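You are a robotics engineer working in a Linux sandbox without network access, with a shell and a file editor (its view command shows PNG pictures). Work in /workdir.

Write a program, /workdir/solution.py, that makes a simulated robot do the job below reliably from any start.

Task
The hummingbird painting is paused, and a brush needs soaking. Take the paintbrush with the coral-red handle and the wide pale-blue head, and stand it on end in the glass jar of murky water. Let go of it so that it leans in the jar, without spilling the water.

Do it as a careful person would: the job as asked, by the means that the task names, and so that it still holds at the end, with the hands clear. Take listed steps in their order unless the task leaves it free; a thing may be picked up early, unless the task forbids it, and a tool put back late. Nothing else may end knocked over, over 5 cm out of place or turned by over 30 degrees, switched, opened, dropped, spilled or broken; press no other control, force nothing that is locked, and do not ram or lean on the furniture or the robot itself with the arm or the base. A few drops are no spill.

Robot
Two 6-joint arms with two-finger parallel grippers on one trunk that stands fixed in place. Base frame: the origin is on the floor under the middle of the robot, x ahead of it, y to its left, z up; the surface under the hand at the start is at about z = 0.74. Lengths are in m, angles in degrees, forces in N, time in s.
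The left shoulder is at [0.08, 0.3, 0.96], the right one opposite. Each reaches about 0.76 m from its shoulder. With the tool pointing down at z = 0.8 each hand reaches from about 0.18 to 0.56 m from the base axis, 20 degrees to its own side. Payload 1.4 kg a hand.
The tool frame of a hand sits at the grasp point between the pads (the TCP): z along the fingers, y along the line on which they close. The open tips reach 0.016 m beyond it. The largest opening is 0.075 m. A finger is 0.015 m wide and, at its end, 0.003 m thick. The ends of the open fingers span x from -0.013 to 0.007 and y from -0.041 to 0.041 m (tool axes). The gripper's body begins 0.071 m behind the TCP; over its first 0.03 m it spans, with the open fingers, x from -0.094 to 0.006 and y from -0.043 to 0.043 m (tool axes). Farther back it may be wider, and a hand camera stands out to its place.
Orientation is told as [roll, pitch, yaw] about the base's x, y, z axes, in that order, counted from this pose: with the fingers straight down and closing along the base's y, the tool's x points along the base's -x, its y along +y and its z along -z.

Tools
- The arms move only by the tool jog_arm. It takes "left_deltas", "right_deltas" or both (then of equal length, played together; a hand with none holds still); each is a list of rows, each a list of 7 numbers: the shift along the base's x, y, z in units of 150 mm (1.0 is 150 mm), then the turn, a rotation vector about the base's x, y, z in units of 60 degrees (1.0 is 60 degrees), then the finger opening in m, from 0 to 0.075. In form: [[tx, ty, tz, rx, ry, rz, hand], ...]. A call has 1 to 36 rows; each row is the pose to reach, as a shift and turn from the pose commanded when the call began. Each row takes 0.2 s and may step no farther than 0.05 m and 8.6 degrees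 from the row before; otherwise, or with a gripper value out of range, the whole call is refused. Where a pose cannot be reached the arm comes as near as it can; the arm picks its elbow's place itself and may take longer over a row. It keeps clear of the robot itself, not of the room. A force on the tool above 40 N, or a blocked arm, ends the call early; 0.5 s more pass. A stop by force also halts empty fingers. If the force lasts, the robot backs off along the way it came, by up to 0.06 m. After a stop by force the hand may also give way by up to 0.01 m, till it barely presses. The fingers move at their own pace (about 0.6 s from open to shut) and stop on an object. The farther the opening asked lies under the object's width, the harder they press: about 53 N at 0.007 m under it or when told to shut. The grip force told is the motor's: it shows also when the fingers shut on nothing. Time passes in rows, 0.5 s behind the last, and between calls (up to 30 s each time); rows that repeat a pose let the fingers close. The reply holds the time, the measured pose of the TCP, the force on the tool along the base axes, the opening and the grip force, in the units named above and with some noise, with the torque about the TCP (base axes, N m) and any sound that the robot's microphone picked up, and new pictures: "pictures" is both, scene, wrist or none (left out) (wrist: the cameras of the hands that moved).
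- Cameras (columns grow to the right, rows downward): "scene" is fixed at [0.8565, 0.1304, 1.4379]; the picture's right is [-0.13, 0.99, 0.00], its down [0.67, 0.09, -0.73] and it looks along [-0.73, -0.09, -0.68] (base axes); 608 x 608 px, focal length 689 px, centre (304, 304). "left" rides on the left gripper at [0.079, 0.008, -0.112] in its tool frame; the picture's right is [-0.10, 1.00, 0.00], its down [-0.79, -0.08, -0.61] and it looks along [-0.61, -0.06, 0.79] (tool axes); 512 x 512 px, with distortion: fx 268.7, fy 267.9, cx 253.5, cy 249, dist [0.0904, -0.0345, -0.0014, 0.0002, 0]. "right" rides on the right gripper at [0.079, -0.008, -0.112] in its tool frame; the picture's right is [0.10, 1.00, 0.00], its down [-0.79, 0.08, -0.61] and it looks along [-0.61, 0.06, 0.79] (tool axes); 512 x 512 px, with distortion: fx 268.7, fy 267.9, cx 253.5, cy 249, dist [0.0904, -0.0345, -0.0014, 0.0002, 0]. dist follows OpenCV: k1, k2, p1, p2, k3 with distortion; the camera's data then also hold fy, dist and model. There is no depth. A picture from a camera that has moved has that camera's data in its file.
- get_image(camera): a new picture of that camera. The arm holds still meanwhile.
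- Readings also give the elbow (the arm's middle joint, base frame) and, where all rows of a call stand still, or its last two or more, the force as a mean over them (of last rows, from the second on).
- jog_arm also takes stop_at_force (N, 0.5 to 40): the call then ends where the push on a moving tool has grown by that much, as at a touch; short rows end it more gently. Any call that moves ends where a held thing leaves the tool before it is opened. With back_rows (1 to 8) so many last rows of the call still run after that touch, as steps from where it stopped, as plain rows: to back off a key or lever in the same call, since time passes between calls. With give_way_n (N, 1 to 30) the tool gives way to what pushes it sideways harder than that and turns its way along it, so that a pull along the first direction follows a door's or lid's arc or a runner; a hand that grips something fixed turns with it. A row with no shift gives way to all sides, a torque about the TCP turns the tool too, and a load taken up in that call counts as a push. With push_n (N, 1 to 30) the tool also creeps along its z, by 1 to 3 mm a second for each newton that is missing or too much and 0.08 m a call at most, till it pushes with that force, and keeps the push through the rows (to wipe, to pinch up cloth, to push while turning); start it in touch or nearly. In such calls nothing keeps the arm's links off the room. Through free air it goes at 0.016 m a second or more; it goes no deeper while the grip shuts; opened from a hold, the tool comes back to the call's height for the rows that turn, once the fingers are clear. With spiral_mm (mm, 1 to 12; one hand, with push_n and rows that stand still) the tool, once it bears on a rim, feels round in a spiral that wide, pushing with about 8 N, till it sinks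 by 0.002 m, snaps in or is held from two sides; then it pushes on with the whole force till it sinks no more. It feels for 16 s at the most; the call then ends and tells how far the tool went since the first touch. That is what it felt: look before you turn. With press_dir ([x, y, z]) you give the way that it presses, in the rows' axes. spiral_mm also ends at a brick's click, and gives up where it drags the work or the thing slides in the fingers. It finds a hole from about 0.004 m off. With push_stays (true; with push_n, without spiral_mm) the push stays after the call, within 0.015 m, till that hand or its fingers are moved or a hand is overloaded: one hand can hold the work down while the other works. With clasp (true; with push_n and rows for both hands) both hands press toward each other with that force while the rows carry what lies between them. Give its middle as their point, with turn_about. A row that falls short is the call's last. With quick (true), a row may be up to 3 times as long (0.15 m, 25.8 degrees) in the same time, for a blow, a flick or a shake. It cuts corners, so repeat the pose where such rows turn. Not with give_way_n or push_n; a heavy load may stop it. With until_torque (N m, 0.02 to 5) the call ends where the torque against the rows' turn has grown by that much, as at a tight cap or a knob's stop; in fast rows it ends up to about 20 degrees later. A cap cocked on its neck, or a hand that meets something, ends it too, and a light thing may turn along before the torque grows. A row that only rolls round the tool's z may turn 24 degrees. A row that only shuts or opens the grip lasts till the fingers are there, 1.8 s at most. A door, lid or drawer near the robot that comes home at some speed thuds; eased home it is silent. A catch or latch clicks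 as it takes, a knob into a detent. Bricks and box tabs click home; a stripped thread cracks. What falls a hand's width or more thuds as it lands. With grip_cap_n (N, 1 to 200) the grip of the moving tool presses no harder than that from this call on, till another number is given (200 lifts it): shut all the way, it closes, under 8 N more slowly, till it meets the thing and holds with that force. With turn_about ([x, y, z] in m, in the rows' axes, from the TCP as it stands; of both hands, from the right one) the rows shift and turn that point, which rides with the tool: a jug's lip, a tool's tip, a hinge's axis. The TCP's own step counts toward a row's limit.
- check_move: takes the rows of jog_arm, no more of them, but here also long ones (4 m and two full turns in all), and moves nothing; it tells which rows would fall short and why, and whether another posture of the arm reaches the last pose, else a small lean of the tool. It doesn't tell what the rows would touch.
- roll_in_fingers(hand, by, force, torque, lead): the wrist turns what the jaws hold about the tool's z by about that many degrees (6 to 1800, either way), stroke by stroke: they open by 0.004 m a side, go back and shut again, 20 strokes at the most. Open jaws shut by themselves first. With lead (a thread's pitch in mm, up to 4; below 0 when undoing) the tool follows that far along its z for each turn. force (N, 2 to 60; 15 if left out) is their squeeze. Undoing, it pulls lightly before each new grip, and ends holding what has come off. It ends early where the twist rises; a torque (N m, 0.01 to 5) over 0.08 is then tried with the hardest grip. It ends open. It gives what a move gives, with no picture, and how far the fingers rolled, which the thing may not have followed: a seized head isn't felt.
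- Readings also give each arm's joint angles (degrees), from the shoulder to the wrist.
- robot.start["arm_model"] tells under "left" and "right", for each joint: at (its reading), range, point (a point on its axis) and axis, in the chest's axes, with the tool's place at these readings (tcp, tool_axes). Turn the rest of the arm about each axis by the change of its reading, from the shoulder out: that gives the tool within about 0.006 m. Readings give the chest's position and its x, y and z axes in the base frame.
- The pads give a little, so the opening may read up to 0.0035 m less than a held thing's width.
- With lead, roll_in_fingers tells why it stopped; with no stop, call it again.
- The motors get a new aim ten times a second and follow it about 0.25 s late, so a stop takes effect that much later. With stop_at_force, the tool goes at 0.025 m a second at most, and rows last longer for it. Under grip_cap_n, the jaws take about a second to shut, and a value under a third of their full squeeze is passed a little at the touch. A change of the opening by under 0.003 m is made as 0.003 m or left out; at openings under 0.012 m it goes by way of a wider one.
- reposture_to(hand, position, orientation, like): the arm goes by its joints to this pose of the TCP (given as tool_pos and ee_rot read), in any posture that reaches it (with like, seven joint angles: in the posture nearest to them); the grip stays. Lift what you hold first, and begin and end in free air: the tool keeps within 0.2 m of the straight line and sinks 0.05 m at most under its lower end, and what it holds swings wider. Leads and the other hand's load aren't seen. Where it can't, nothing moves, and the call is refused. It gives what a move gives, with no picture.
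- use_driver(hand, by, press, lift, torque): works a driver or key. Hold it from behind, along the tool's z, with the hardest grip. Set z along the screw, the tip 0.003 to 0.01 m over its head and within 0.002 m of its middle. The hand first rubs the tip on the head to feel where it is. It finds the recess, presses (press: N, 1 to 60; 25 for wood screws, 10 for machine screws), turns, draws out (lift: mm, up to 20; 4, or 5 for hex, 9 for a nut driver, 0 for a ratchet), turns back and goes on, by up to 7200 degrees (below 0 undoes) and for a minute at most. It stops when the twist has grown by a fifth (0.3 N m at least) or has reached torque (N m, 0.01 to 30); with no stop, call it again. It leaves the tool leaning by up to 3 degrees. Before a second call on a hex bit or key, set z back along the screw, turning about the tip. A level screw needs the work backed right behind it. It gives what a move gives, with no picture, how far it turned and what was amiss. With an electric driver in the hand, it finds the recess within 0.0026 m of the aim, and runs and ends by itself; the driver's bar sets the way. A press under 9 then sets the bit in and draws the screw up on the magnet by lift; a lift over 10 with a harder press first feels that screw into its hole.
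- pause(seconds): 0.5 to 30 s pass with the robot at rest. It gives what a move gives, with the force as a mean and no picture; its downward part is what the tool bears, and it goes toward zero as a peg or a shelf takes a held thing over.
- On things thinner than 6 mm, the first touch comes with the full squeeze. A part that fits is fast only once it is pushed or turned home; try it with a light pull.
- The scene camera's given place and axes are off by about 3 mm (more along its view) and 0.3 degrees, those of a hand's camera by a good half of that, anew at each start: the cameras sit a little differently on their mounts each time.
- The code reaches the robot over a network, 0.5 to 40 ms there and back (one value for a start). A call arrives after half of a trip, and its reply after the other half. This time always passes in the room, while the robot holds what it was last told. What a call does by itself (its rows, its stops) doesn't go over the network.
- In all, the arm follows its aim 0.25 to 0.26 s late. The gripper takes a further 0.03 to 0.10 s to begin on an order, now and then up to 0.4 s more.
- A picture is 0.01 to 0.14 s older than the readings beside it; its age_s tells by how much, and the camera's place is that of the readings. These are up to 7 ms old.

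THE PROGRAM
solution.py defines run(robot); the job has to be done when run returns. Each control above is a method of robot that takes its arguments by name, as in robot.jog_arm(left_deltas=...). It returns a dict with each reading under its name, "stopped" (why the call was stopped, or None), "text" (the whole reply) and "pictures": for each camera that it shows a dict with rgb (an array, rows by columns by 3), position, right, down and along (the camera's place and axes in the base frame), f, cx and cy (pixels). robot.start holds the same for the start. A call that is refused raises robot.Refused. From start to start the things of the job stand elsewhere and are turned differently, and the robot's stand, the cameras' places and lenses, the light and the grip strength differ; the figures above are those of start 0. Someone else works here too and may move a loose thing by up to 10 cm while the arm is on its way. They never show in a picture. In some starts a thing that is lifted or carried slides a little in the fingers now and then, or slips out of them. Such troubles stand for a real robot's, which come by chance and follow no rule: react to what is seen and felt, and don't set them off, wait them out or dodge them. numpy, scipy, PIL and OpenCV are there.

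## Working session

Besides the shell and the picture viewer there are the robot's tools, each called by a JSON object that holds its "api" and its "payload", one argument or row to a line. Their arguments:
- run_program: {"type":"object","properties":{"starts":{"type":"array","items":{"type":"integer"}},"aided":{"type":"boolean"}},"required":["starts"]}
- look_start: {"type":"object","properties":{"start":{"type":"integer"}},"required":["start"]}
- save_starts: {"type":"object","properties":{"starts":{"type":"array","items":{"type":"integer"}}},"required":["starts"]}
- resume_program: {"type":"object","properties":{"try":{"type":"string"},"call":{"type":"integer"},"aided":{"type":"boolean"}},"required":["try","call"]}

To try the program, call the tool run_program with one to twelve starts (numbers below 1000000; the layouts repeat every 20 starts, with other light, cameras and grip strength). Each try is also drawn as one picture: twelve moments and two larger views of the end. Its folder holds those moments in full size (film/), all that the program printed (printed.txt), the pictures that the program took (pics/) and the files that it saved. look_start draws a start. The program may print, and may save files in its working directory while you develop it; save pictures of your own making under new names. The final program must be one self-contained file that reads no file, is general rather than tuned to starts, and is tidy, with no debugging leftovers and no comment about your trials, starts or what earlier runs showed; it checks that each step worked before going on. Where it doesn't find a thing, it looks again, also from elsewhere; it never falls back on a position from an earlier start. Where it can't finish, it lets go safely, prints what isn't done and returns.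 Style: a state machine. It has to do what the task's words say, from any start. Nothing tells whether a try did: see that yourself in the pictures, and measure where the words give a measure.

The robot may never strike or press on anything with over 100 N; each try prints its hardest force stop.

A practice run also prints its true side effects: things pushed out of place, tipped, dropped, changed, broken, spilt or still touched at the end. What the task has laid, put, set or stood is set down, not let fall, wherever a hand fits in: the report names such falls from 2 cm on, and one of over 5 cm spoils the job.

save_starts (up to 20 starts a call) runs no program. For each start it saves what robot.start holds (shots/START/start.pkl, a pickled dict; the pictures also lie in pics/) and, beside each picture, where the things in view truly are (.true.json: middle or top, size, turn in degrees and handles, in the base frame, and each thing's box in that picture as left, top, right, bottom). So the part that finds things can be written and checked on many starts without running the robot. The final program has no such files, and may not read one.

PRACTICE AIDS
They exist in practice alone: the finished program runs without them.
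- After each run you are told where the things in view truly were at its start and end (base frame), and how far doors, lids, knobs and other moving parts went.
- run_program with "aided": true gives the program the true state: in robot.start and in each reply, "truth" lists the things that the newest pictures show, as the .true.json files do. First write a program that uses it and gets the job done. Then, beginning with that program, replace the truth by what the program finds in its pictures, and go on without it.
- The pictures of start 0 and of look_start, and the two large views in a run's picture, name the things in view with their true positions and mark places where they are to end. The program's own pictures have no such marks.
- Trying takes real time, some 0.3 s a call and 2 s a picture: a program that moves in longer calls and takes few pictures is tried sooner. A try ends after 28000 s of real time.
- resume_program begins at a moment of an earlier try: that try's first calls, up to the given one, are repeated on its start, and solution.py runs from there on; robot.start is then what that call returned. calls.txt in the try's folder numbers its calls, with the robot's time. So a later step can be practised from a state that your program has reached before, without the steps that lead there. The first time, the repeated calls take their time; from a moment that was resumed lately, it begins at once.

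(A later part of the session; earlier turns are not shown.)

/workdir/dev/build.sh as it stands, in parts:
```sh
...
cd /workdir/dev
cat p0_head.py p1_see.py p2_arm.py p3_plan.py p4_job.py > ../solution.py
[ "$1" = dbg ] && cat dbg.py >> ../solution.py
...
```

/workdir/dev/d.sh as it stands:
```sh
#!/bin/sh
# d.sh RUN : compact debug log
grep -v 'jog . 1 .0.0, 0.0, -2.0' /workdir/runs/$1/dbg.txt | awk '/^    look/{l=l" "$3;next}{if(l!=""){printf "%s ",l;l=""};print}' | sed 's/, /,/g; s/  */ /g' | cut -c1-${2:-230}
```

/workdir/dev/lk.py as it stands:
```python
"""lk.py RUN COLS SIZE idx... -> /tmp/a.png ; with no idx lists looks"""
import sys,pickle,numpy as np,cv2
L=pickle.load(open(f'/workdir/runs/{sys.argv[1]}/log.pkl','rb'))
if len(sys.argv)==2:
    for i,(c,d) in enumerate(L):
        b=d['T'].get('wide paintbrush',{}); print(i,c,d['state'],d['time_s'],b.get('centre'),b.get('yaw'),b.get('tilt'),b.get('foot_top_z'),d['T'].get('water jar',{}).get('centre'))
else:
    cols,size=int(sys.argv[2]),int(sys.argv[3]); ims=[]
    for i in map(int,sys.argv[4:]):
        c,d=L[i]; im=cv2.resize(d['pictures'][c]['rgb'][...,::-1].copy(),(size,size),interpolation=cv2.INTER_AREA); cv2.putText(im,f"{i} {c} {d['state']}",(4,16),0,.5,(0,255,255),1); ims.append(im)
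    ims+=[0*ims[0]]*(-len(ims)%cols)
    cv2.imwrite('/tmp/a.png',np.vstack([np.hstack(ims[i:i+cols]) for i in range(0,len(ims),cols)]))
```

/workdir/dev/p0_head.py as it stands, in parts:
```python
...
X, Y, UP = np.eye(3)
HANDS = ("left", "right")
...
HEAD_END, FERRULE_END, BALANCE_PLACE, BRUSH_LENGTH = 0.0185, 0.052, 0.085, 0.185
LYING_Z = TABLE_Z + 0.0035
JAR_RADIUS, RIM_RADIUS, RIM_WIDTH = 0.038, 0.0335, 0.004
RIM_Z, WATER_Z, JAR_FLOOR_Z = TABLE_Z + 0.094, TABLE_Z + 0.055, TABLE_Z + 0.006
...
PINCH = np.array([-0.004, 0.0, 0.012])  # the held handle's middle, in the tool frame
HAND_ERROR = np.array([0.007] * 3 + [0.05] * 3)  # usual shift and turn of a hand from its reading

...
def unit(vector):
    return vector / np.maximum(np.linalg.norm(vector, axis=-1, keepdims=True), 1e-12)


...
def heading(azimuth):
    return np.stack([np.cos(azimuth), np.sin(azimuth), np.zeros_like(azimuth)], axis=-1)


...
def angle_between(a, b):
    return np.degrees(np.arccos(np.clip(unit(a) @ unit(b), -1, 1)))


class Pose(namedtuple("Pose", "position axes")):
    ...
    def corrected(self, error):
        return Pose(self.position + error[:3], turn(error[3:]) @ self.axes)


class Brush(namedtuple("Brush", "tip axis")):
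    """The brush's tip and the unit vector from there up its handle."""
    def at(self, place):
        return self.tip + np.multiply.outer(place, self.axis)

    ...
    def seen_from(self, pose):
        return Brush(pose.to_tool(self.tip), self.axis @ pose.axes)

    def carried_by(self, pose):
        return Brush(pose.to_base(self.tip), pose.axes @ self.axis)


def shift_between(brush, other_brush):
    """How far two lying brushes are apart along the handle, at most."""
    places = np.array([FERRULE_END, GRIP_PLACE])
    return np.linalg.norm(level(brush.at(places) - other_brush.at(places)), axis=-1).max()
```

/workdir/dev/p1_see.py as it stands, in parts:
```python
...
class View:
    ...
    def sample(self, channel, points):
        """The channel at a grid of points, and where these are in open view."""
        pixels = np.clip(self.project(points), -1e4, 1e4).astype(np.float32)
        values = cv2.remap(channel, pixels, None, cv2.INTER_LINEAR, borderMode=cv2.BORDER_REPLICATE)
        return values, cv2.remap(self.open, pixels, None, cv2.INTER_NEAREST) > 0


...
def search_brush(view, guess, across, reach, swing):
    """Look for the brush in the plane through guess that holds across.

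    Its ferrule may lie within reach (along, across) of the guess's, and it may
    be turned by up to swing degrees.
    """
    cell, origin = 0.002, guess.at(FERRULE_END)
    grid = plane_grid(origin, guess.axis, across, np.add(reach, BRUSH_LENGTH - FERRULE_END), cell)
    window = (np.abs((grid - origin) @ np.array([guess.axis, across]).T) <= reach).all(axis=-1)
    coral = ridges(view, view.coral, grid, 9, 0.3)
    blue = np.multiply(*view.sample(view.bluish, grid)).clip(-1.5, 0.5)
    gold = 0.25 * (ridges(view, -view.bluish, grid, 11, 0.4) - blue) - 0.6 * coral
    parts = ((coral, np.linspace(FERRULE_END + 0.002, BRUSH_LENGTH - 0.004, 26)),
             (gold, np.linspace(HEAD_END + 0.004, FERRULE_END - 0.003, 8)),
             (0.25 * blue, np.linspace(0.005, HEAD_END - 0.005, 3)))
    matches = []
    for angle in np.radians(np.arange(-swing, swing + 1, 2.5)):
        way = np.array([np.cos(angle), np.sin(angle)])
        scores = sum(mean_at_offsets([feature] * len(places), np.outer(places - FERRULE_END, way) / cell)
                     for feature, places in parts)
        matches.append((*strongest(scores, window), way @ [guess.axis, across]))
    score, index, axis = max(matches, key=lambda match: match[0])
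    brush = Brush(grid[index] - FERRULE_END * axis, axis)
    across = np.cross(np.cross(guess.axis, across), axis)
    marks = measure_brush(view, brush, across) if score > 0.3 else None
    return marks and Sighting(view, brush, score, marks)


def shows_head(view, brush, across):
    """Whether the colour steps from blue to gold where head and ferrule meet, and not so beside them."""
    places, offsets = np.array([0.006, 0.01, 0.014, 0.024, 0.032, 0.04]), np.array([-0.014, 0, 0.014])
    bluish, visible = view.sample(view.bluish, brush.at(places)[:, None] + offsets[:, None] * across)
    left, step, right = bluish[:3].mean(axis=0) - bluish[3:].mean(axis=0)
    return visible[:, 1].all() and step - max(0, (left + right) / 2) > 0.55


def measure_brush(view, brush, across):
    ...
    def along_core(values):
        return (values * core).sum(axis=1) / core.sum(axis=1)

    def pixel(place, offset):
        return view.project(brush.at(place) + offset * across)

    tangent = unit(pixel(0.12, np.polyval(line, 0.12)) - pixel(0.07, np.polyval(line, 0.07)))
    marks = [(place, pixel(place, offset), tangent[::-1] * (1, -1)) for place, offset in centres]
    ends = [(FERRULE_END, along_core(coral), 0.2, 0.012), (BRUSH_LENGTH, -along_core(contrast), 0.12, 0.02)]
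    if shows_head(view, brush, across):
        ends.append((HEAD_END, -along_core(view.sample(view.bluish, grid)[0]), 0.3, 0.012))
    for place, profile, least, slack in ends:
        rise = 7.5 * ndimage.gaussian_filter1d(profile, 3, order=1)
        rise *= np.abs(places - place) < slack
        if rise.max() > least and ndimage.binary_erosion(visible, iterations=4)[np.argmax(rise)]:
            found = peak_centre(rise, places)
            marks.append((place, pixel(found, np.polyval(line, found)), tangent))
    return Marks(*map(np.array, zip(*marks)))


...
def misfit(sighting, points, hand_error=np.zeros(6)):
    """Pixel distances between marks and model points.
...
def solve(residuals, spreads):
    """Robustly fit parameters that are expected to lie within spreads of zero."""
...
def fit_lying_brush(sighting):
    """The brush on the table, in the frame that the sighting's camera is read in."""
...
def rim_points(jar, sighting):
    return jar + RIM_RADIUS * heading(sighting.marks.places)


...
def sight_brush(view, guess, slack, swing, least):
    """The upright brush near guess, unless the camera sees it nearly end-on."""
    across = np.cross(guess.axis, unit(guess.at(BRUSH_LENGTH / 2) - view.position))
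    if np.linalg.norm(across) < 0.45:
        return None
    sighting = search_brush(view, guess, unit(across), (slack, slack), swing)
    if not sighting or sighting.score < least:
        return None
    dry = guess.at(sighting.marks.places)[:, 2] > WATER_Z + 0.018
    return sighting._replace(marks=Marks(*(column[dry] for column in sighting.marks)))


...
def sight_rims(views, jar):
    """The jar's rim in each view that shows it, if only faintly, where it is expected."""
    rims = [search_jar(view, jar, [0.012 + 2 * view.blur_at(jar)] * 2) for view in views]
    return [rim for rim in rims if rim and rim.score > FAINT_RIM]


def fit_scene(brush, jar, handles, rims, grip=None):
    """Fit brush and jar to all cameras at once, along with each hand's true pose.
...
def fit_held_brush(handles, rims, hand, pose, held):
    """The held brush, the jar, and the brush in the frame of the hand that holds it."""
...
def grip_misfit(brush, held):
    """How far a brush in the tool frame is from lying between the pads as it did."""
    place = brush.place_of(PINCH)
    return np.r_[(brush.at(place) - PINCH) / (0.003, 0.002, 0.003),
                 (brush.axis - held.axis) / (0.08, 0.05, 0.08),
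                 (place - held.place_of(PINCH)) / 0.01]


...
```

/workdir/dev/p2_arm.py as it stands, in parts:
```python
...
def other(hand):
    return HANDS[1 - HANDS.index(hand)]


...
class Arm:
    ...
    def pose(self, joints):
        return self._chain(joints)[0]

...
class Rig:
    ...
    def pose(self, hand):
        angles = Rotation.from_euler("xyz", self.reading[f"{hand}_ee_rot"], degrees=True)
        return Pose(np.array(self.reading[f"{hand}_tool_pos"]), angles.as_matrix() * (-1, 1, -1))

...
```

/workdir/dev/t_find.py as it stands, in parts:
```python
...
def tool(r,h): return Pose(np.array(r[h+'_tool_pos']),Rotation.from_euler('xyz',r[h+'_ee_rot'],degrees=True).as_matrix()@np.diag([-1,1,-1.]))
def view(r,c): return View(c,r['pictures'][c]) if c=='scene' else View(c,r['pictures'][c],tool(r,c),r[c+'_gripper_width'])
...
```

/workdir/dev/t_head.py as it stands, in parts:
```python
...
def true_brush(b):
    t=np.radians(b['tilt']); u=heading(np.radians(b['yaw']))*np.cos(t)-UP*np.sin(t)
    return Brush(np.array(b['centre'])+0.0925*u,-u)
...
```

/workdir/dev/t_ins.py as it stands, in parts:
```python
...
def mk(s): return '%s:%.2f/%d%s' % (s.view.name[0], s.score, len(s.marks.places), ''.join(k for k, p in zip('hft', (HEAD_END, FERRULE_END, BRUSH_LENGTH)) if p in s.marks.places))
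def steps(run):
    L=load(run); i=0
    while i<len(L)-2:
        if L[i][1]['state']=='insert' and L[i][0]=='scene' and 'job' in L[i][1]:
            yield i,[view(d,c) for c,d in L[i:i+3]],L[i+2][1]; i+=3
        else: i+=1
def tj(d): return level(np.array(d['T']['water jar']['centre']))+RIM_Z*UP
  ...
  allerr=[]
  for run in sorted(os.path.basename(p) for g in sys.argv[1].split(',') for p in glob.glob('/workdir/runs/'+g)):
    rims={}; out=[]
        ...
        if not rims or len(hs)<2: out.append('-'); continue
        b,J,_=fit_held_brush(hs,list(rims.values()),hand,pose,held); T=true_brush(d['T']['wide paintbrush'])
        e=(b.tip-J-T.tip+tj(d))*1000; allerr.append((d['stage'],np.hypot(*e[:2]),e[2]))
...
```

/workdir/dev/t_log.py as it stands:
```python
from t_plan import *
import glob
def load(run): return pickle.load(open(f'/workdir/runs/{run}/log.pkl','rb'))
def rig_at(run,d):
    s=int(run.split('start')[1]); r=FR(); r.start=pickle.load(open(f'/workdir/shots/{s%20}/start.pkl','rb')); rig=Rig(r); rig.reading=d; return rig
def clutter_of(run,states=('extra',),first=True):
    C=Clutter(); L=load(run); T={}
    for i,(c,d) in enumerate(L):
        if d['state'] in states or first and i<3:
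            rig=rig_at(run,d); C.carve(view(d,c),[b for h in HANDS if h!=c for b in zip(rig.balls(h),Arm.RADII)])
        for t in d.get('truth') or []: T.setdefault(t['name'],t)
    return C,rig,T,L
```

```bash
cd /workdir/dev && cat > t_bias.py <<'E'
from t_ins import *
for run in sorted(os.path.basename(p) for g in sys.argv[1].split(',') for p in glob.glob('/workdir/runs/'+g)):
    out=[]
    for i,views,d in steps(run):
        if d['stage']>1: continue
        j=d['job']; hand=j['grasp'][0]; held=Brush(*j['held']); pose=tool(d,hand); jar=np.array(j['jar'])
        v=[v for v in views if v.name==other(hand)]
        rims=sight_rims(v,jar); h=sight_brush(v[0],held.carried_by(pose),0.04,30,0.8)
        if not rims or not h: continue
        T=true_brush(d['T']['wide paintbrush']); J=tj(d); r=rims[0]
        def res(p): return np.r_[misfit(h,T.at(h.marks.places),p[:6]),0.5*misfit(r,J+(RIM_RADIUS+p[6])*heading(r.marks.places),p[:6])]
        p=solve(res,np.r_[HAND_ERROR*2,0.01]); e=misfit(h,T.at(h.marks.places),p[:6])
        ends=' '.join('%s%.1f'%(k,e[list(h.marks.places).index(q)]) for k,q in zip('hft',(HEAD_END,FERRULE_END,BRUSH_LENGTH)) if q in h.marks.places)
        el=90-angle_between(v[0].position-J,UP)
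        out.append('dR %.1f (%.2f el%.0f) %s err %s %.0fd'%(p[6]*1000,r.score,el,ends,(p[:3]*1000).round(0),np.degrees(np.linalg.norm(p[3:6]))))
    print(run,' | '.join(out[-2:]),flush=True)
E
OMP_NUM_THREADS=1 python3 t_bias.py '009_*' > /tmp/i1.txt 2>&1 & OMP_NUM_THREADS=1 python3 t_bias.py '008_*' > /tmp/i2.txt 2>&1; wait; cat /tmp/i1.txt /tmp/i2.txt
```

```text
009_start10 dR -1.0 (0.91 el38) h0.7 f0.1 t-0.2 err [-1.  2.  6.] 2d | dR -0.6 (0.88 el38) h1.5 f0.3 t-0.2 err [-0. -3.  5.] 2d
009_start13 dR -0.6 (0.55 el37) h1.7 f0.4 t-0.2 err [ 7. -0. 10.] 2d | dR -0.3 (0.54 el37) h2.8 f0.2 t-0.1 err [ 5.  2. 11.] 2d
009_start14 dR -0.3 (0.89 el38) h1.0 f0.2 t-0.1 err [-9.  0. 10.] 4d | dR -0.3 (0.84 el38) h0.8 f0.5 t-0.1 err [-9.  1.  9.] 4d
009_start15 dR 0.9 (0.54 el37) f0.2 t0.0 err [-2.  5.  9.] 1d | dR 0.5 (0.54 el37) h2.5 f1.4 t-0.3 err [ 5.  1. 11.] 2d
009_start16 dR -0.7 (0.80 el39) h0.6 f-0.1 t-0.1 err [ 7.  4. -1.] 5d | dR -0.8 (0.77 el39) h1.2 f0.1 t-0.2 err [ 8.  4. -0.] 5d
009_start17 dR -0.5 (0.86 el37) h0.5 f-0.1 t-0.0 err [-0. -2.  6.] 4d | dR -0.6 (0.85 el37) f0.3 t-0.0 err [-1. -4.  2.] 4d
009_start18 dR -0.3 (0.81 el37) f-0.0 t0.1 err [-1. -1.  9.] 3d | dR -0.7 (0.78 el37) h1.9 f0.0 t-0.1 err [2. 1. 8.] 3d
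009_start19 dR -0.4 (0.58 el37) f-0.0 t0.1 err [-2. -0. 11.] 2d | dR -0.7 (0.60 el37) h1.3 f0.4 t-0.2 err [ 3. -0. 13.] 3d
009_start7 dR -0.6 (0.91 el37) h1.7 f-0.1 t-0.1 err [-2. -7. -2.] 3d | dR -0.9 (0.90 el37) h2.9 f0.6 t-0.3 err [ 1. -6. -3.] 3d
008_start1 dR -0.4 (0.87 el37) h1.1 f0.3 t-0.2 err [-1. -8. -1.] 3d | dR -0.4 (0.86 el37) h1.4 f-0.0 t-0.1 err [-1. -6. -2.] 3d
008_start10 
008_start11 dR 0.0 (0.61 el37) h0.7 f-0.1 t-0.1 err [0. 1. 5.] 4d | dR -0.3 (0.62 el37) h1.6 f1.2 t-0.4 err [5. 2. 3.] 4d
008_start12 dR -0.3 (0.81 el37) h0.9 f-0.3 t-0.0 err [-1.  6. -1.] 4d | dR -0.4 (0.83 el37) h1.6 f0.0 t-0.1 err [-2.  2. -1.] 3d
008_start2 dR -0.9 (0.86 el39) h0.7 f-0.0 t-0.2 err [ 1. -3. -5.] 6d | dR -0.9 (0.84 el39) h2.1 f0.3 t-0.2 err [ 3. -4. -5.] 6d
008_start3 dR -1.0 (0.86 el37) h0.8 f-0.5 t0.0 err [ 1.  3. 12.] 3d | dR -1.0 (0.82 el37) h1.2 f-0.2 t-0.0 err [ 2.  2. 11.] 2d
008_start5 dR -0.3 (0.84 el37) h0.7 f-0.4 t0.1 err [ 1. -3.  4.] 8d | dR -0.5 (0.80 el37) h2.1 f-0.3 t0.0 err [ 1. -6.  1.] 6d
008_start7 dR -0.7 (0.90 el37) h0.8 f-0.2 t-0.1 err [-1. -6. -4.] 3d | dR -0.5 (0.89 el37) h1.5 f0.3 t-0.2 err [ 4. -2.  4.] 5d
008_start8 dR -0.7 (0.94 el37) h0.6 f-0.0 t-0.1 err [-2. -3.  1.] 1d | dR -0.6 (0.88 el37) h1.2 f0.2 t-0.1 err [ 1. -6.  3.] 1d
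008_start9 dR -0.3 (0.86 el39) h0.0 f-0.2 t0.1 err [-1.  1. -5.] 8d | dR -0.3 (0.86 el39) h0.5 f-0.1 t-0.0 err [-1. -2. -3.] 7d
```

```bash
cd /workdir/dev && cat > t_x.py <<'E'
from t_ins import *
run=sys.argv[1]
for i,views,d in steps(run):
    if i!=int(sys.argv[2]): continue
    j=d['job']; hand=j['grasp'][0]; held=Brush(*j['held']); pose=tool(d,hand); jar=np.array(j['jar'])
    rims=sight_rims(views,jar); hs=[h for v in views[1:] if (h:=sight_brush(v,held.carried_by(pose),0.04,30,0.8))]
    b,J,E=fit_scene(held.carried_by(pose),rims[0].thing,hs,rims,lambda b,e:grip_misfit(b.seen_from(pose.corrected(e[hand])),held))
    T=true_brush(d['T']['wide paintbrush'])
    print('err',((b.tip-T.tip)*1000).round(),'jar',((J-tj(d))*1000).round(),'guess err',((held.carried_by(pose).tip-T.tip)*1000).round(),((held.carried_by(pose).at(.12)-T.at(.12))*1000).round(),b.axis.round(3),T.axis.round(3))
    for k in HANDS: print(k,(E[k][:3]*1000).round(),np.degrees(E[k][3:]).round(1))
    for h in hs: print(h.view.name,h.view.position.round(3),misfit(h,b.at(h.marks.places),E[h.view.name]).round(1))
    for r in rims: print(r.view.name,misfit(r,rim_points(J,r),E[r.view.name]).round(1))
    print(grip_misfit(b.seen_from(pose.corrected(E[hand])),held).round(1))
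E
python3 t_x.py 009_start14 12;  python3 t_x.py 009_start17 $(python3 lk.py 009_start17 | grep 'scene insert' | tail -2 | head -1 | cut -d' ' -f1)
```

```text
err [-21.   6.   9.] jar [-4.  1.  0.] guess err [-19.  11.  34.] [-17.   5.  35.] [0.132 0.163 0.978] [0.116 0.172 0.978]
left [-15.  -0.  13.] [-1.5 -1.3 -2.4]
right [ -0.  -2. -26.] [-1.3 -0.4  0.2]
left [0.2   0.216 1.071] [ 0.2  0.1  0.1  0.1  0.  -0.2  0.2 -0.7 -0.5 -0.1 -0.   0.1  0.3  0.2
  0.2  4.3 -0.3]
right [0.417 0.053 0.954] [ 0.3  0.  -0.2 -0.4 -0.3  0.3 -0.2]
scene [ 0.6  0.6  0.6  0.5  0.3  0.3  0.4  0.5  0.4  0.2  0.1  0.3  0.2  1.
  0.6  0.7  0.6  0.6  1.   1.2  0.9 -2.4 -3.6  0.8  0.   0.4  0.5  0.4
  0.5  0.5  0.7  0.7  0.6  0.6  0.6  0.6  0.6  0.2  0.5  0.2  0.2  0.1
  0.3  0.1  0.2  0.4  0.5  0.4]
left [-0.1  0.1 -0.  -0.  -0.1  0.1  0.   0.1  0.2  0.3  0.2 -0.1 -0.3 -0.3
 -0.3 -0.3 -0.2  0.2  0.1  0.2  0.4  0.5  0.4  0.4  0.2  0.3  0.4  0.2
  0.3 -0.  -0.2 -0.  -0.1 -0.2 -0.3 -0.   0.   0.  -0.1  0.2  0.2  0.2
  0.3  0.1  0.2  0.2  0.2  0. ]
[ 0.   1.3 -0.   0.   0.1  0.2 -0.1]
err [  2. -12.   5.] jar [ 4. -1.  0.] guess err [-3. -0. 19.] [-6. -6. 20.] [ 0.212 -0.106  0.972] [ 0.275 -0.1    0.956]
left [  2.  -8. -13.] [-1.9  0.1  0.1]
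right [-2. -1.  5.] [-2.3  1.5  1. ]
left [0.383 0.21  0.894] [-0.  -0.2 -0.1  0.1  0.3 -0.1 -0.1]
right [ 0.389 -0.126  1.073] [-0.3 -0.3  0.6  0.2  0.1 -0.1  0.3  0.1  0.  -0.  -0.2 -0.2 -0.9  0.3
  0.9]
scene [ 0.2 -0.1 -0.1  0.1  0.8  0.9  0.8  0.9  0.6  0.5  0.4  0.4  0.3  0.3
  0.3  0.2  0.5  0.1  0.5  0.2  0.5  0.6  0.4  0.8  0.6  0.8  0.2  0.
  0.   0.3  0.5  0.3  0.2  0.3  0.4  0.2  0.3  0.3  0.3  0.4  0.4  0.3
  0.3  0.5  0.4  0.3]
right [ 0.2  0.1  0.4  0.5  0.5  0.6  0.1 -1.1 -0.5 -2.2 -1.9 -2.6 -0.6 -0.8
  1.3  1.8  0.2  1.3  1.2  1.5  0.4 -0.4 -0.5 -0.5 -0.7 -0.6 -0.2  0.1
 -0.1 -0.1 -0.1  0.   0.1 -0.   0.1  0.3  0.2  0.2  0.1  0.   0.   0.1
  0.2 -0.1  0.1]
[-0.  -0.3  0.3 -0.  -0.  -0.5 -0. ]
```

```bash
cd /workdir/dev && cat > t_ins2.py <<'E'
from t_ins import *
import t_ins
data=[]
for run in sorted(os.path.basename(p) for g in ('008_*','009_*') for p in glob.glob('/workdir/runs/'+g)):
    rims={}
    for i,views,d in steps(run):
        j=d['job']; hand=j['grasp'][0]; held=Brush(*j['held']); pose=tool(d,hand); jar=np.array(j['jar'])
        for rim in sight_rims(views,jar): rims[rim.view.name]=rim
        hs=[h for v in views if (h:=sight_brush(v,held.carried_by(pose),0.04,30,0.8))]
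        for v in views: v.rgb=v.coral=v.bluish=v.glassy=v.open=None
        if rims and len(hs)>=2: data.append((run,d['stage'],hs,list(rims.values()),hand,pose,held,true_brush(d['T']['wide paintbrush']),tj(d)))
def ev(tag):
    line=tag
    for ns in (0,1):
        a=[]
        for run,st,hs,rims,hand,pose,held,T,J0 in data:
            if st>2: continue
            h=[x for x in hs if not(ns and x.view.name=='scene')]
            if len(h)<2: continue
            b,J,_=fit_held_brush(h,rims,hand,pose,held); e=(b.tip-J-T.tip+J0)*1000; a.append((np.hypot(*e[:2]),e[2],len(h)))
        a=np.array(a); 
        if not ns: a=a[a[:,2]==3]
        line+=' | n%d xy rms %.1f max %.1f z %.1f sd %.1f max %.1f'%(len(a),np.sqrt((a[:,0]**2).mean()),a[:,0].max(),a[:,1].mean(),a[:,1].std(),abs(a[:,1]).max())
    print(line,flush=True)
G=fit_held_brush.__globals__
m0=G['misfit']
def setw(wh,wf):
    def m(s,p,e=np.zeros(6)):
        r=m0(s,p,e)
        if isinstance(s.thing,Brush): r=r*np.where(s.marks.places==HEAD_END,wh,np.where((s.marks.places==FERRULE_END)|(s.marks.places==BRUSH_LENGTH),wf,1))
        return r
    G['misfit']=m
ev('base')
for sh,R,wh,wf in ((.012,.0335,1,1),(.02,.0335,1,1),(.012,.033,1,1),(.012,.033,.5,2),(.02,.033,.5,2),(.012,.033,.5,3),(.007,.033,.5,3)):
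    G['HAND_ERROR']=np.array([sh]*3+[.05]*3); G['RIM_RADIUS']=R; setw(wh,wf); ev(str((sh,R,wh,wf)))
E
OMP_NUM_THREADS=1 python3 t_ins2.py
```

```text
base | n49 xy rms 2.4 max 5.3 z -1.6 sd 1.5 max 4.2 | n69 xy rms 6.9 max 18.7 z 1.6 sd 3.1 max 10.0
(0.012, 0.0335, 1, 1) | n49 xy rms 2.2 max 4.6 z -2.1 sd 1.4 max 4.5 | n69 xy rms 6.4 max 12.0 z 1.7 sd 2.3 max 5.9
(0.02, 0.0335, 1, 1) | n49 xy rms 2.1 max 4.4 z -2.3 sd 1.3 max 4.7 | n69 xy rms 6.8 max 12.2 z 1.9 sd 2.5 max 6.5
(0.012, 0.033, 1, 1) | n49 xy rms 2.0 max 4.5 z -2.4 sd 1.1 max 4.6 | n69 xy rms 4.3 max 9.8 z -0.3 sd 2.3 max 6.8
(0.012, 0.033, 0.5, 2) | n49 xy rms 2.6 max 4.6 z -2.3 sd 1.1 max 4.2 | n69 xy rms 3.7 max 7.5 z -0.4 sd 2.2 max 7.1
(0.02, 0.033, 0.5, 2) | n49 xy rms 2.5 max 4.5 z -2.5 sd 1.1 max 4.7 | n69 xy rms 3.8 max 9.4 z -0.9 sd 2.5 max 9.2
(0.012, 0.033, 0.5, 3) | n49 xy rms 2.9 max 5.0 z -2.3 sd 1.3 max 4.3 | n69 xy rms 3.7 max 7.5 z -0.4 sd 2.2 max 7.1
(0.007, 0.033, 0.5, 3) | n49 xy rms 3.1 max 6.2 z -1.8 sd 1.4 max 4.1 | n69 xy rms 3.8 max 7.9 z 0.1 sd 2.5 max 4.9
```

```bash
cd /workdir/dev && python3 - <<'E'
import re
p=open('p0_head.py').read()
p=p.replace("0.038, 0.0335, 0.004","0.038, 0.033, 0.004").replace("np.array([0.007] * 3 + [0.05] * 3)","np.array([0.012] * 3 + [0.05] * 3)")
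open('p0_head.py','w').write(p)
p=open('p1_see.py').read()
p=p.replace("""    ends = [(FERRULE_END, along_core(coral), 0.2, 0.012), (BRUSH_LENGTH, -along_core(contrast), 0.12, 0.02)]
    if shows_head(view, brush, across):
        ends.append((HEAD_END, -along_core(view.sample(view.bluish, grid)[0]), 0.3, 0.012))
    for place, profile, least, slack in ends:
""","""    ends = [(FERRULE_END, along_core(coral), 0.2, 0.012, 2), (BRUSH_LENGTH, -along_core(contrast), 0.12, 0.02, 2)]
    if shows_head(view, brush, across):
        ends.append((HEAD_END, -along_core(view.sample(view.bluish, grid)[0]), 0.3, 0.012, 0.5))
    for place, profile, least, slack, weight in ends:
""").replace("np.polyval(line, found)), tangent))","np.polyval(line, found)), weight * tangent))")
p=p.replace("""    if np.linalg.norm(across) < 0.45:
        return None
    sighting = search_brush(view, guess, unit(across), (slack, slack), swing)
""","""    foreshortening = np.linalg.norm(across)
    if foreshortening < 0.25:
        return None
    sighting = search_brush(view, guess, unit(across), (slack * max(1, 0.6 / foreshortening), slack), swing)
""")
open('p1_see.py','w').write(p)
E
OMP_NUM_THREADS=1 python3 t_ins.py '009_*' > /tmp/i1.txt 2>&1 & OMP_NUM_THREADS=1 python3 t_ins.py '008_*' > /tmp/i2.txt 2>&1; wait; cat /tmp/i1.txt /tmp/i2.txt
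```

```text
009_start10 0 1,-3 s0.70 1.40/17hft | 0 3,-3 s0.71 1.42/17hft | 1 2,-3 s0.65 1.23/17hft | 2 3,-2 s0.63 1.13/17hft | 3 3,-3 s0.63 1.05/15ft
009_start13 0 3,-2 s0.37 1.26/18hft | 0 3,-3 s0.43 1.33/18hft | 1 2,-4 s0.42 1.09/18hft | 1 3,-3 s0.40 1.22/18hft | 2 2,-4 s0.32 0.89/18hft | -
009_start14 0 5,1 s0.36 0.81/16t | 0 3,1 s0.36 0.82/16t | 1 6,3 s0.34  | 2 6,3 s0.28  | 3 9,5 s0.28 
009_start15 0 0,-4 s0.59 1.43/18hft | 1 2,-3 s0.52 1.29/18hft | 2 3,-3 s0.45 1.15/18hft | 3 2,-0 s0.40 0.97/17ft
009_start16 0 1,-1 s0.77 1.38/18hft | 0 2,-0 s0.75 1.30/18hft | 1 1,-1 s0.73 1.35/17ft | 2 1,-2 s0.67 1.10/18hft | 3 1,-0 s0.63 1.14/16ft
009_start17 0 2,-0 s0.55 1.20/18hft | 0 3,-1 s0.54 1.24/18hft | 1 3,-1 s0.52 1.22/18hft | 2 2,-3 s0.46 1.03/17ft | 3 16,8 s0.46 0.95/16t
009_start18 0 4,-1 s0.49 1.30/18hft | 1 4,0 s0.45 1.09/18hft | 2 2,-1 s0.38  | 3 1,0 s0.35 0.96/14
009_start19 0 4,-2 s0.64 1.35/18hft | 1 2,-3 s0.64 1.34/18hft | 2 3,-4 s0.62 1.16/17ft | 3 2,-4 s0.59 0.95/16ft
009_start7 0 2,-2 s0.62 1.35/18hft | 1 2,-3 s0.59 1.24/18hft | 2 2,-4 s0.52 1.08/17hft | 3 3,-3 s0.51 0.94/17hft
0 14 xy rms 3.0 max 5.3  z mean -1.4 sd 1.5 max 3.9
1 10 xy rms 3.0 max 5.6  z mean -1.6 sd 1.9 max 3.5
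2 9 xy rms 2.9 max 5.5  z mean -2.2 sd 2.0 max 3.9
3 8 xy rms 6.7 max 15.7  z mean 0.4 sd 3.8 max 7.9
008_start1 0 0,-2 s0.86  | 0 2,-2 s0.85  | 1 1,0 s0.84  | 2 1,-2 s0.83  | 3 5,-0 s0.82 
008_start10 
008_start11 0 5,-7 s0.36 0.97/16t | 1 4,-6 s0.33 0.96/16t | 2 2,-6 s0.32  | 3 14,9 s0.31 
008_start12 0 4,-3 s0.57 1.16/18hft | 1 3,-3 s0.49 1.15/18hft | 2 2,-4 s0.45 1.11/14 | 3 1,-0 s0.48 1.11/17ft
008_start2 0 0,-3 s0.63 1.47/18hft | 0 1,-3 s0.61 1.33/18hft | 0 1,-2 s0.60 1.38/18hft | 1 1,-3 s0.56 1.38/18hft | 2 1,-2 s0.53 1.32/18hft | 3 2,1 s0.53 1.15/17ft
008_start3 0 2,-2 s0.61 1.58/18hft | 1 3,-2 s0.57 1.56/18hft | 2 3,-2 s0.53 1.40/18hft | 3 4,2 s0.51 1.31/17ft
008_start5 0 1,-2 s0.52 1.33/18hft | 0 2,-2 s0.44 1.43/18hft | 1 3,-2 s0.47 1.05/18hft | 2 2,-4 s0.41 1.05/18hft | 2 2,-4 s0.43 1.06/18hft | 3 3,-4 s0.42 1.20/17ft
008_start7 0 3,-3 s0.64 1.47/18hft | 0 5,-2 s0.57 1.42/18hft | 1 3,-3 s0.54 1.25/18hft | 2 3,-4 s0.52 1.19/18hft | 3 2,-3 s0.50 1.04/18hft
008_start8 0 1,-3 s0.62 1.60/18hft | 0 2,-3 s0.54 1.51/18hft | 1 2,-2 s0.52 1.45/18hft | 2 2,-4 s0.49 1.34/16hft | 3 3,-2 s0.46 1.16/12ft
008_start9 0 3,-1 s0.77 1.03/13hft | 0 2,1 s0.77  | 0 2,-1 s0.77 1.35/18hft | 1 1,-1 s0.75 1.44/17ft | 2 4,-0 s0.73 1.09/18hft | 3 2,0 s0.71 1.16/16ft
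0 17 xy rms 2.7 max 5.4  z mean -2.3 sd 1.5 max 6.8
1 9 xy rms 2.6 max 3.7  z mean -2.4 sd 1.7 max 6.4
2 10 xy rms 2.4 max 4.0  z mean -3.1 sd 1.5 max 5.8
3 9 xy rms 5.4 max 13.9  z mean 0.2 sd 3.5 max 8.8
```

```bash
cd /workdir && for s in 13 16 17; do echo == $s; python3 - <<E
import pickle
L=pickle.load(open('runs/009_start$s/log.pkl','rb')); last=None
for i,(c,d) in enumerate(L):
    j=d['T'].get('water jar'); k=j and (j['centre'],j['yaw'],j['tilt'])
    if k!=last: print(i,c,d['state'],d['stage'],d['time_s'],k); last=k
E
sh dev/d.sh 009_start$s 250 | grep -A14 'st 3' | grep -v 'lying' | head -9; done; sh dev/d.sh 009_start16 250 | grep -B4 -A1 TROUB;  python3 dev/lk.py 009_start16 | awk '{k=$5$6$7$8; if(k!=l)print; l=k}' | head -12
```

```text
== 13
0 scene survey 0 0.0 ([0.518, -0.016, 0.787], 157.0, 0)
34 scene survey 4 74.0 ([0.517, -0.017, 0.787], 156.0, 0)
 #31 #32 #33 fit B ['l:1.24/16hft'] J ['s:0.76/42','l:0.52/32'] tip-jar [-2.2,-4.6,-47.0] lean 21 st 3 place 121 tilt -3 ERR tip [-2.2,5.7,4.8] mid [-6.5,8.5,5.6] ax 3 jar [0.1,-6.2]
 jog r 4 [-7.6,-6.6,-37.7] t 70.7 [536.3,-14.1,866.5] [4.8,-70.5,26.9] F [-0.9,0.0,1.2] w 0.0046 
 jog r 1 [-3.5,-0.5,-1.7] t 71.4 [532.8,-14.5,863.5] [5.9,-70.2,25.5] F [1.4,0.4,1.1] w 0.0046 
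== release ('right',0.116,0,1) None 
 jog r 1 [0.0,0.0,0.0] t 72.3 [533.1,-14.7,863.9] [5.9,-70.4,25.6] F [1.2,0.8,1.9] w 0.0315 
 jog r 6 [-56.0,-34.8,53.4] t 74.0 [477.4,-49.6,911.0] [6.1,-70.4,25.1] F [4.6,3.8,-2.6] w 0.0315 
== survey ('right',0.116,0,1) None 
 #34 #35 #36 stands False
 jog r 22 [-59.6,-42.7,87.4] t 82.6 [416.0,-93.2,993.6] [4.5,-34.2,12.9] F [2.3,0.7,-0.6] w 0.0749 
== 16
0 scene survey 0 0.0 ([0.562, 0.202, 0.787], -68.0, 0)
49 scene survey 4 175.4 ([0.562, 0.202, 0.787], -67.0, 0)
 #46 #47 #48 fit B ['s:1.14/16ft','l:0.91/7f','r:1.16/15ft'] J ['s:0.88/48','r:0.79/44'] tip-jar [-6.6,0.9,-48.3] lean 22 st 3 place 119 tilt 10 ERR tip [-1.1,-1.4,-0.9] mid [0.2,-1.3,-1.4] ax 1 jar [-8.5,7.9]
 jog l 4 [-9.7,2.1,-35.9] t 172.1 [582.4,198.6,862.7] [-2.5,-57.8,-9.0] F [0.3,0.6,3.0] w 0.0047 
 jog l 1 [-3.3,1.1,-4.2] t 172.8 [579.2,199.6,858.6] [-2.5,-57.7,-9.0] F [0.1,0.0,2.2] w 0.0047 
== release ('left',0.116,8,1) None 
 jog l 1 [0.0,0.0,0.0] t 173.7 [579.4,200.0,858.5] [-2.1,-57.9,-9.2] F [0.2,0.8,1.2] w 0.0317 
 jog l 6 [-58.1,12.0,67.2] t 175.4 [523.9,210.5,918.9] [-2.0,-57.7,-9.2] F [5.9,-0.1,-1.6] w 0.0317 
== survey ('left',0.116,8,1) None 
 #49 #50 #51 fit B ['s:0.65/8t','l:0.78/12','r:0.86/14t'] J ['s:0.92/47','l:0.78/45','r:0.71/42'] tip-jar [-36.6,5.6,-88.8] lean 36 ERR tip [-4.3,-0.8,2.7] mid [0.7,0.2,-0.5] ax 3 jar [-8.4,8.1]
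 fit B ['s:0.89/10t','l:0.88/12t','r:0.88/12t'] J ['s:0.92/47','l:0.78/45','r:0.71/42'] tip-jar [-39.2,5.6,-82.0] lean 39 ERR tip [-6.9,-0.8,9.5] mid [2.0,0.2,3.3] ax 6 jar [-8.7,8.4]
== 17
0 scene survey 0 0.0 ([0.493, 0.169, 0.787], -134.0, 0)
50 scene survey 4 136.7 ([0.494, 0.169, 0.787], -133.0, 0)
 #47 #48 #49 fit B ['l:0.91/7f','r:1.23/16hft'] J ['s:0.83/47','r:0.83/46'] tip-jar [-2.8,3.5,-45.1] lean 22 st 3 place 114 tilt 1 ERR tip [1.5,-7.3,4.1] mid [-7.2,-10.9,7.2] ax 6 jar [4.2,-1.5]
 jog l 5 [-11.1,5.4,-39.4] t 133.3 [511.3,171.5,873.9] [1.1,-67.3,-17.3] F [-2.6,0.5,1.2] w 0.0048 
 jog l 1 [-2.6,1.3,-5.8] t 134.0 [508.9,172.7,867.3] [0.5,-66.6,-16.8] F [-2.3,-0.5,0.8] w 0.0048 
== release ('left',0.116,0,1) None 
 jog l 1 [0.0,0.0,0.0] t 135.0 [508.5,173.7,864.8] [0.6,-66.3,-16.8] F [-1.4,-0.3,1.8] w 0.0318 
 jog l 6 [-61.6,17.8,58.1] t 136.7 [448.1,192.7,916.7] [0.6,-65.7,-16.4] F [2.5,-1.1,2.2] w 0.0318 
== survey ('left',0.116,0,1) None 
 #50 #51 #52 stands False
 jog r 20 [-83.5,-127.0,2.8] t 144.3 [364.3,-123.6,1047.3] [0.2,-24.3,10.5] F [3.1,2.0,2.3] w 0.0751 
 jog r 6 [-15.8,98.5,-38.2] t 19.3 [428.7,-66.4,859.0] [-0.3,-11.8,98.7] F [-5.0,-2.1,-0.1] w 0.0317 
 #3 lying r:0.84/14t [436.3,-99.6,743.1] in tool [61.0,-1.9,94.5] ERR [-8.5,6.1,-0.9]
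 jog r 1 [3.9,4.2,-5.0] t 20.1 [432.3,-63.2,852.3] [0.2,-11.9,96.2] F [-5.9,-4.4,0.5] w 0.0317 
 #4 lying r:0.82/13 [433.0,-71.7,743.1] in tool [34.8,-0.1,93.1] ERR [-11.7,34.1,-0.9]
!! TROUBLE the brush did not stay where it was seen
== recover ('right',0.16,-12,1) [0.36,-0.03,0.74] 
--
 jog r 1 [-4.1,-11.1,2.0] t 31.0 [424.8,-99.8,764.9] [1.8,1.1,94.4] F [4.7,4.4,-2.7] w 0.0317 
 #12 lying r:0.62/10f [432.2,-114.9,747.0] in tool [19.2,-6.7,6.0] ERR [-14.6,66.9,3.0]
 jog r 1 [5.8,4.9,14.1] t 32.0 [433.7,-94.8,781.3] [-0.4,-0.2,94.4] F [5.8,4.9,-2.2] w 0.0317 
 #13 lying r:0.61/9 [434.7,-146.8,747.0] in tool [56.0,3.3,22.1] ERR [-12.1,34.9,3.0]
!! TROUBLE the brush did not stay where it was seen
== recover ('right',0.14,0,1) [0.36,-0.06,0.74] 
0 scene survey 0.0 [0.448, -0.129, 0.744] -82.0 0 [0.739, 0.748] [0.562, 0.202, 0.787]
11 right straddle 30.2 [0.45, -0.189, 0.744] -82.0 0 [0.739, 0.748] [0.562, 0.202, 0.787]
12 right straddle 31.0 [0.45, -0.205, 0.744] -82.0 0 [0.739, 0.748] [0.562, 0.202, 0.787]
25 scene survey 103.7 [0.366, -0.092, 0.744] -117.0 0 [0.739, 0.748] [0.562, 0.202, 0.787]
33 scene carry 141.9 [0.356, -0.085, 0.786] -118.0 1 [0.782, 0.791] [0.562, 0.202, 0.787]
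34 scene insert 162.6 [0.575, 0.199, 0.989] 166.0 81 [0.898, 1.08] [0.562, 0.202, 0.787]
37 scene insert 164.7 [0.582, 0.202, 0.968] 171.0 79 [0.877, 1.058] [0.562, 0.202, 0.787]
38 left insert 164.7 [0.582, 0.202, 0.967] 171.0 79 [0.877, 1.058] [0.562, 0.202, 0.787]
40 scene insert 166.8 [0.582, 0.202, 0.939] 171.0 79 [0.849, 1.03] [0.562, 0.202, 0.787]
43 scene insert 169.1 [0.586, 0.201, 0.899] 170.0 73 [0.81, 0.988] [0.562, 0.202, 0.787]
46 scene insert 170.5 [0.589, 0.198, 0.873] 169.0 69 [0.786, 0.96] [0.562, 0.202, 0.787]
49 scene survey 175.4 [0.579, 0.198, 0.82] 168.0 57 [0.742, 0.899] [0.562, 0.202, 0.787]
```

```bash
cd /workdir && python3 dev/lk.py 009_start16 4 400 3 4 8 9 10 11 12 13; sh dev/d.sh 009_start16 200 | grep -E 'lying r|==|plan' | head -24
```

```text
== survey None None 
 lying r:1.43/18hft [464.8,-110.4,743.6] in tool [-190.3,344.7,263.0] ERR [20.1,-4.7,-0.4]
 plan room 12 ('right',0.16,-12,1) [0.36,-0.03,0.74] jar [553.4,210.0,834.0] true [0.562 0.202 0.834]
== approach ('right',0.16,-12,1) [0.36,-0.03,0.74] 
 #3 lying r:0.84/14t [436.3,-99.6,743.1] in tool [61.0,-1.9,94.5] ERR [-8.5,6.1,-0.9]
 #4 lying r:0.82/13 [433.0,-71.7,743.1] in tool [34.8,-0.1,93.1] ERR [-11.7,34.1,-0.9]
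== recover ('right',0.16,-12,1) [0.36,-0.03,0.74] 
== back_off ('right',0.16,-12,1) [0.36,-0.03,0.74] 
== survey ('right',0.16,-12,1) [0.36,-0.03,0.74] 
 plan room 11 ('right',0.14,0,1) [0.36,-0.06,0.74] jar [552.9,210.7,834.0] true [0.562 0.202 0.834]
== approach ('right',0.14,0,1) [0.36,-0.06,0.74] 
 #8 lying r:1.13/17ft [437.7,-102.4,745.2] in tool [27.6,1.1,106.2] ERR [-7.0,3.3,1.2]
 #9 lying r:1.18/17ft [437.8,-103.3,747.2] in tool [24.6,-2.1,97.7] ERR [-6.9,2.5,3.2]
 #10 lying r:1.11/16t [437.9,-103.7,747.0] in tool [27.4,3.2,54.4] ERR [-6.8,2.0,3.0]
== straddle ('right',0.14,0,1) [0.36,-0.06,0.74] 
 #11 lying r:0.65/9 [433.3,-116.3,747.1] in tool [34.7,5.2,18.1] ERR [-13.4,49.4,3.1]
 #12 lying r:0.62/10f [432.2,-114.9,747.0] in tool [19.2,-6.7,6.0] ERR [-14.6,66.9,3.0]
 #13 lying r:0.61/9 [434.7,-146.8,747.0] in tool [56.0,3.3,22.1] ERR [-12.1,34.9,3.0]
== recover ('right',0.14,0,1) [0.36,-0.06,0.74] 
== back_off ('right',0.14,0,1) [0.36,-0.06,0.74] 
== survey ('right',0.14,0,1) [0.36,-0.06,0.74] 
 plan room 4 ('right',0.14,0,1) [0.36,-0.06,0.74] jar [553.4,210.0,834.0] true [0.562 0.202 0.834]
 lying r:1.54/18hft [442.8,-169.4,740.8] in tool [69.9,-50.4,305.2] ERR [-4.0,12.3,-3.2]
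 plan room 7 ('right',0.1,12,1) [0.36,-0.09,0.74] jar [553.4,210.0,834.0] true [0.562 0.202 0.834]
```

View /tmp/a.png

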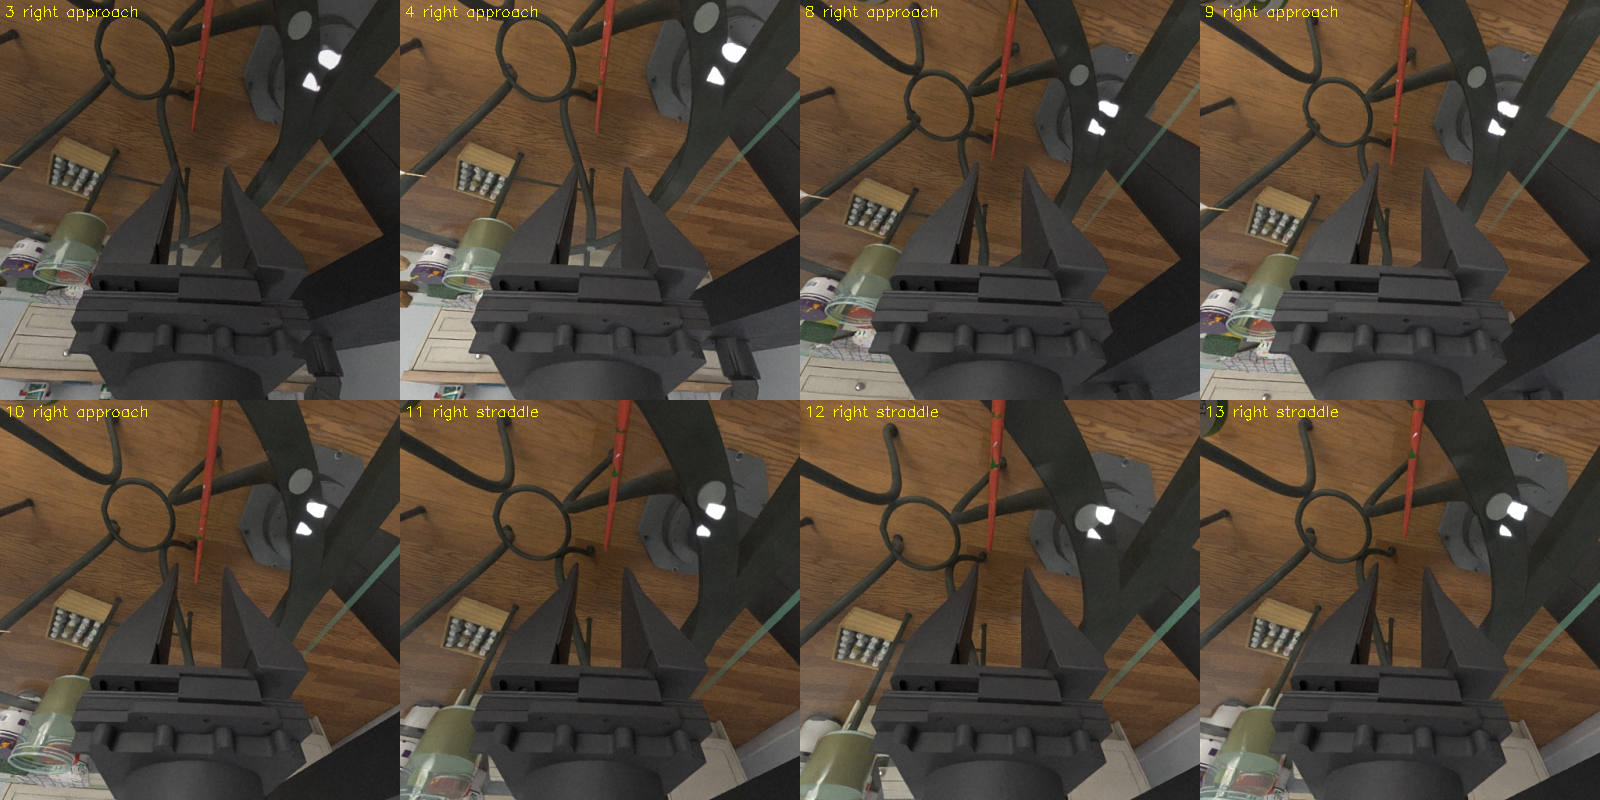

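```bash
cd /workdir/dev && cat > t_tr.py <<'E'
"""replay tracking looks"""
from t_ins import *
n=0; bad=[]; sc=[]
for run in sorted(os.path.basename(p) for g in sys.argv[1].split(',') for p in glob.glob('/workdir/runs/'+g)):
    for i,(c,d) in enumerate(load(run)):
        if d['state'] not in('approach','straddle'): continue
        near=Brush(*d['job']['brush']); v=view(d,c); T=true_brush(d['T']['wide paintbrush'])
        s=search_brush(v,near,unit(np.cross(UP,near.axis)),(.05,.05),25); n+=1
        moved=shift_between(near,T)
        if not s: print(run,i,'none moved %.0f'%(moved*1000)); continue
        b=fit_lying_brush(s); e=shift_between(b,T); sc.append(s.score)
        if not np.isin(s.marks.places,(FERRULE_END,BRUSH_LENGTH)).any() or e>.028 or s.score<.8: print(run,i,d['job']['grasp'],mk(s),'err %.0f near-truth %.0f seen-near %.0f'%(e*1000,moved*1000,1000*shift_between(b,near)))
print(n,np.percentile(sc,[0,5,50,100]).round(2))
E
OMP_NUM_THREADS=1 python3 t_tr.py '009_*,008_*' > /tmp/i1.txt 2>&1
python3 - <<'E'
p=open('p1_see.py').read()
p=p.replace("""    parts = ((coral, np.linspace(FERRULE_END + 0.002, BRUSH_LENGTH - 0.004, 26)),
""","""    parts = ((0.85 * coral, np.linspace(FERRULE_END + 0.002, BRUSH_LENGTH - 0.004, 26)),
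             (0.15 * coral, BRUSH_LENGTH - np.array([0.008, 0.016])),
             (-0.15 * coral, BRUSH_LENGTH + np.array([0.006, 0.014])),
""")
open('p1_see.py','w').write(p)
E
OMP_NUM_THREADS=1 python3 t_tr.py '009_*,008_*' > /tmp/i2.txt 2>&1; cat /tmp/i1.txt; echo; cat /tmp/i2.txt
```

```text
008_start3 6 none moved 81
008_start7 61 ('left', 0.116, 0, 1) l:1.50/17ft err 32 near-truth 20 seen-near 13
008_start7 77 ('left', 0.116, 0, 1) l:1.30/16ft err 35 near-truth 20 seen-near 17
008_start7 91 ('left', 0.116, 0, 1) l:1.51/17ft err 32 near-truth 20 seen-near 14
008_start7 107 ('left', 0.116, 0, 1) l:1.41/14ft err 33 near-truth 20 seen-near 15
008_start9 17 ('left', 0.116, 0, 1) l:0.81/12 err 8 near-truth 59 seen-near 52
009_start13 6 ('right', 0.116, 0, 1) r:0.73/11 err 24 near-truth 68 seen-near 46
009_start16 4 ('right', 0.16, -12, 1) r:0.82/13 err 37 near-truth 13 seen-near 28
009_start16 11 ('right', 0.14, 0, 1) r:0.65/9 err 52 near-truth 63 seen-near 14
009_start16 12 ('right', 0.14, 0, 1) r:0.62/10f err 69 near-truth 67 seen-near 2
009_start16 13 ('right', 0.14, 0, 1) r:0.61/9 err 38 near-truth 69 seen-near 32
274 [0.61 1.3  1.51 1.59]

008_start3 6 none moved 81
008_start7 61 ('left', 0.116, 0, 1) l:1.43/17ft err 32 near-truth 20 seen-near 13
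008_start7 77 ('left', 0.116, 0, 1) l:1.18/16ft err 35 near-truth 20 seen-near 17
008_start7 91 ('left', 0.116, 0, 1) l:1.46/17ft err 32 near-truth 20 seen-near 14
008_start7 107 ('left', 0.116, 0, 1) l:1.35/14ft err 33 near-truth 20 seen-near 15
008_start9 17 ('left', 0.116, 0, 1) l:0.77/12 err 5 near-truth 59 seen-near 55
009_start13 6 ('right', 0.116, 0, 1) r:0.63/11 err 24 near-truth 68 seen-near 46
009_start16 11 ('right', 0.14, 0, 1) r:0.60/11t err 13 near-truth 63 seen-near 61
009_start16 12 ('right', 0.14, 0, 1) r:0.53/10f err 69 near-truth 67 seen-near 2
009_start16 13 ('right', 0.14, 0, 1) r:0.52/9 err 38 near-truth 69 seen-near 32
274 [0.52 1.22 1.51 1.59]
```

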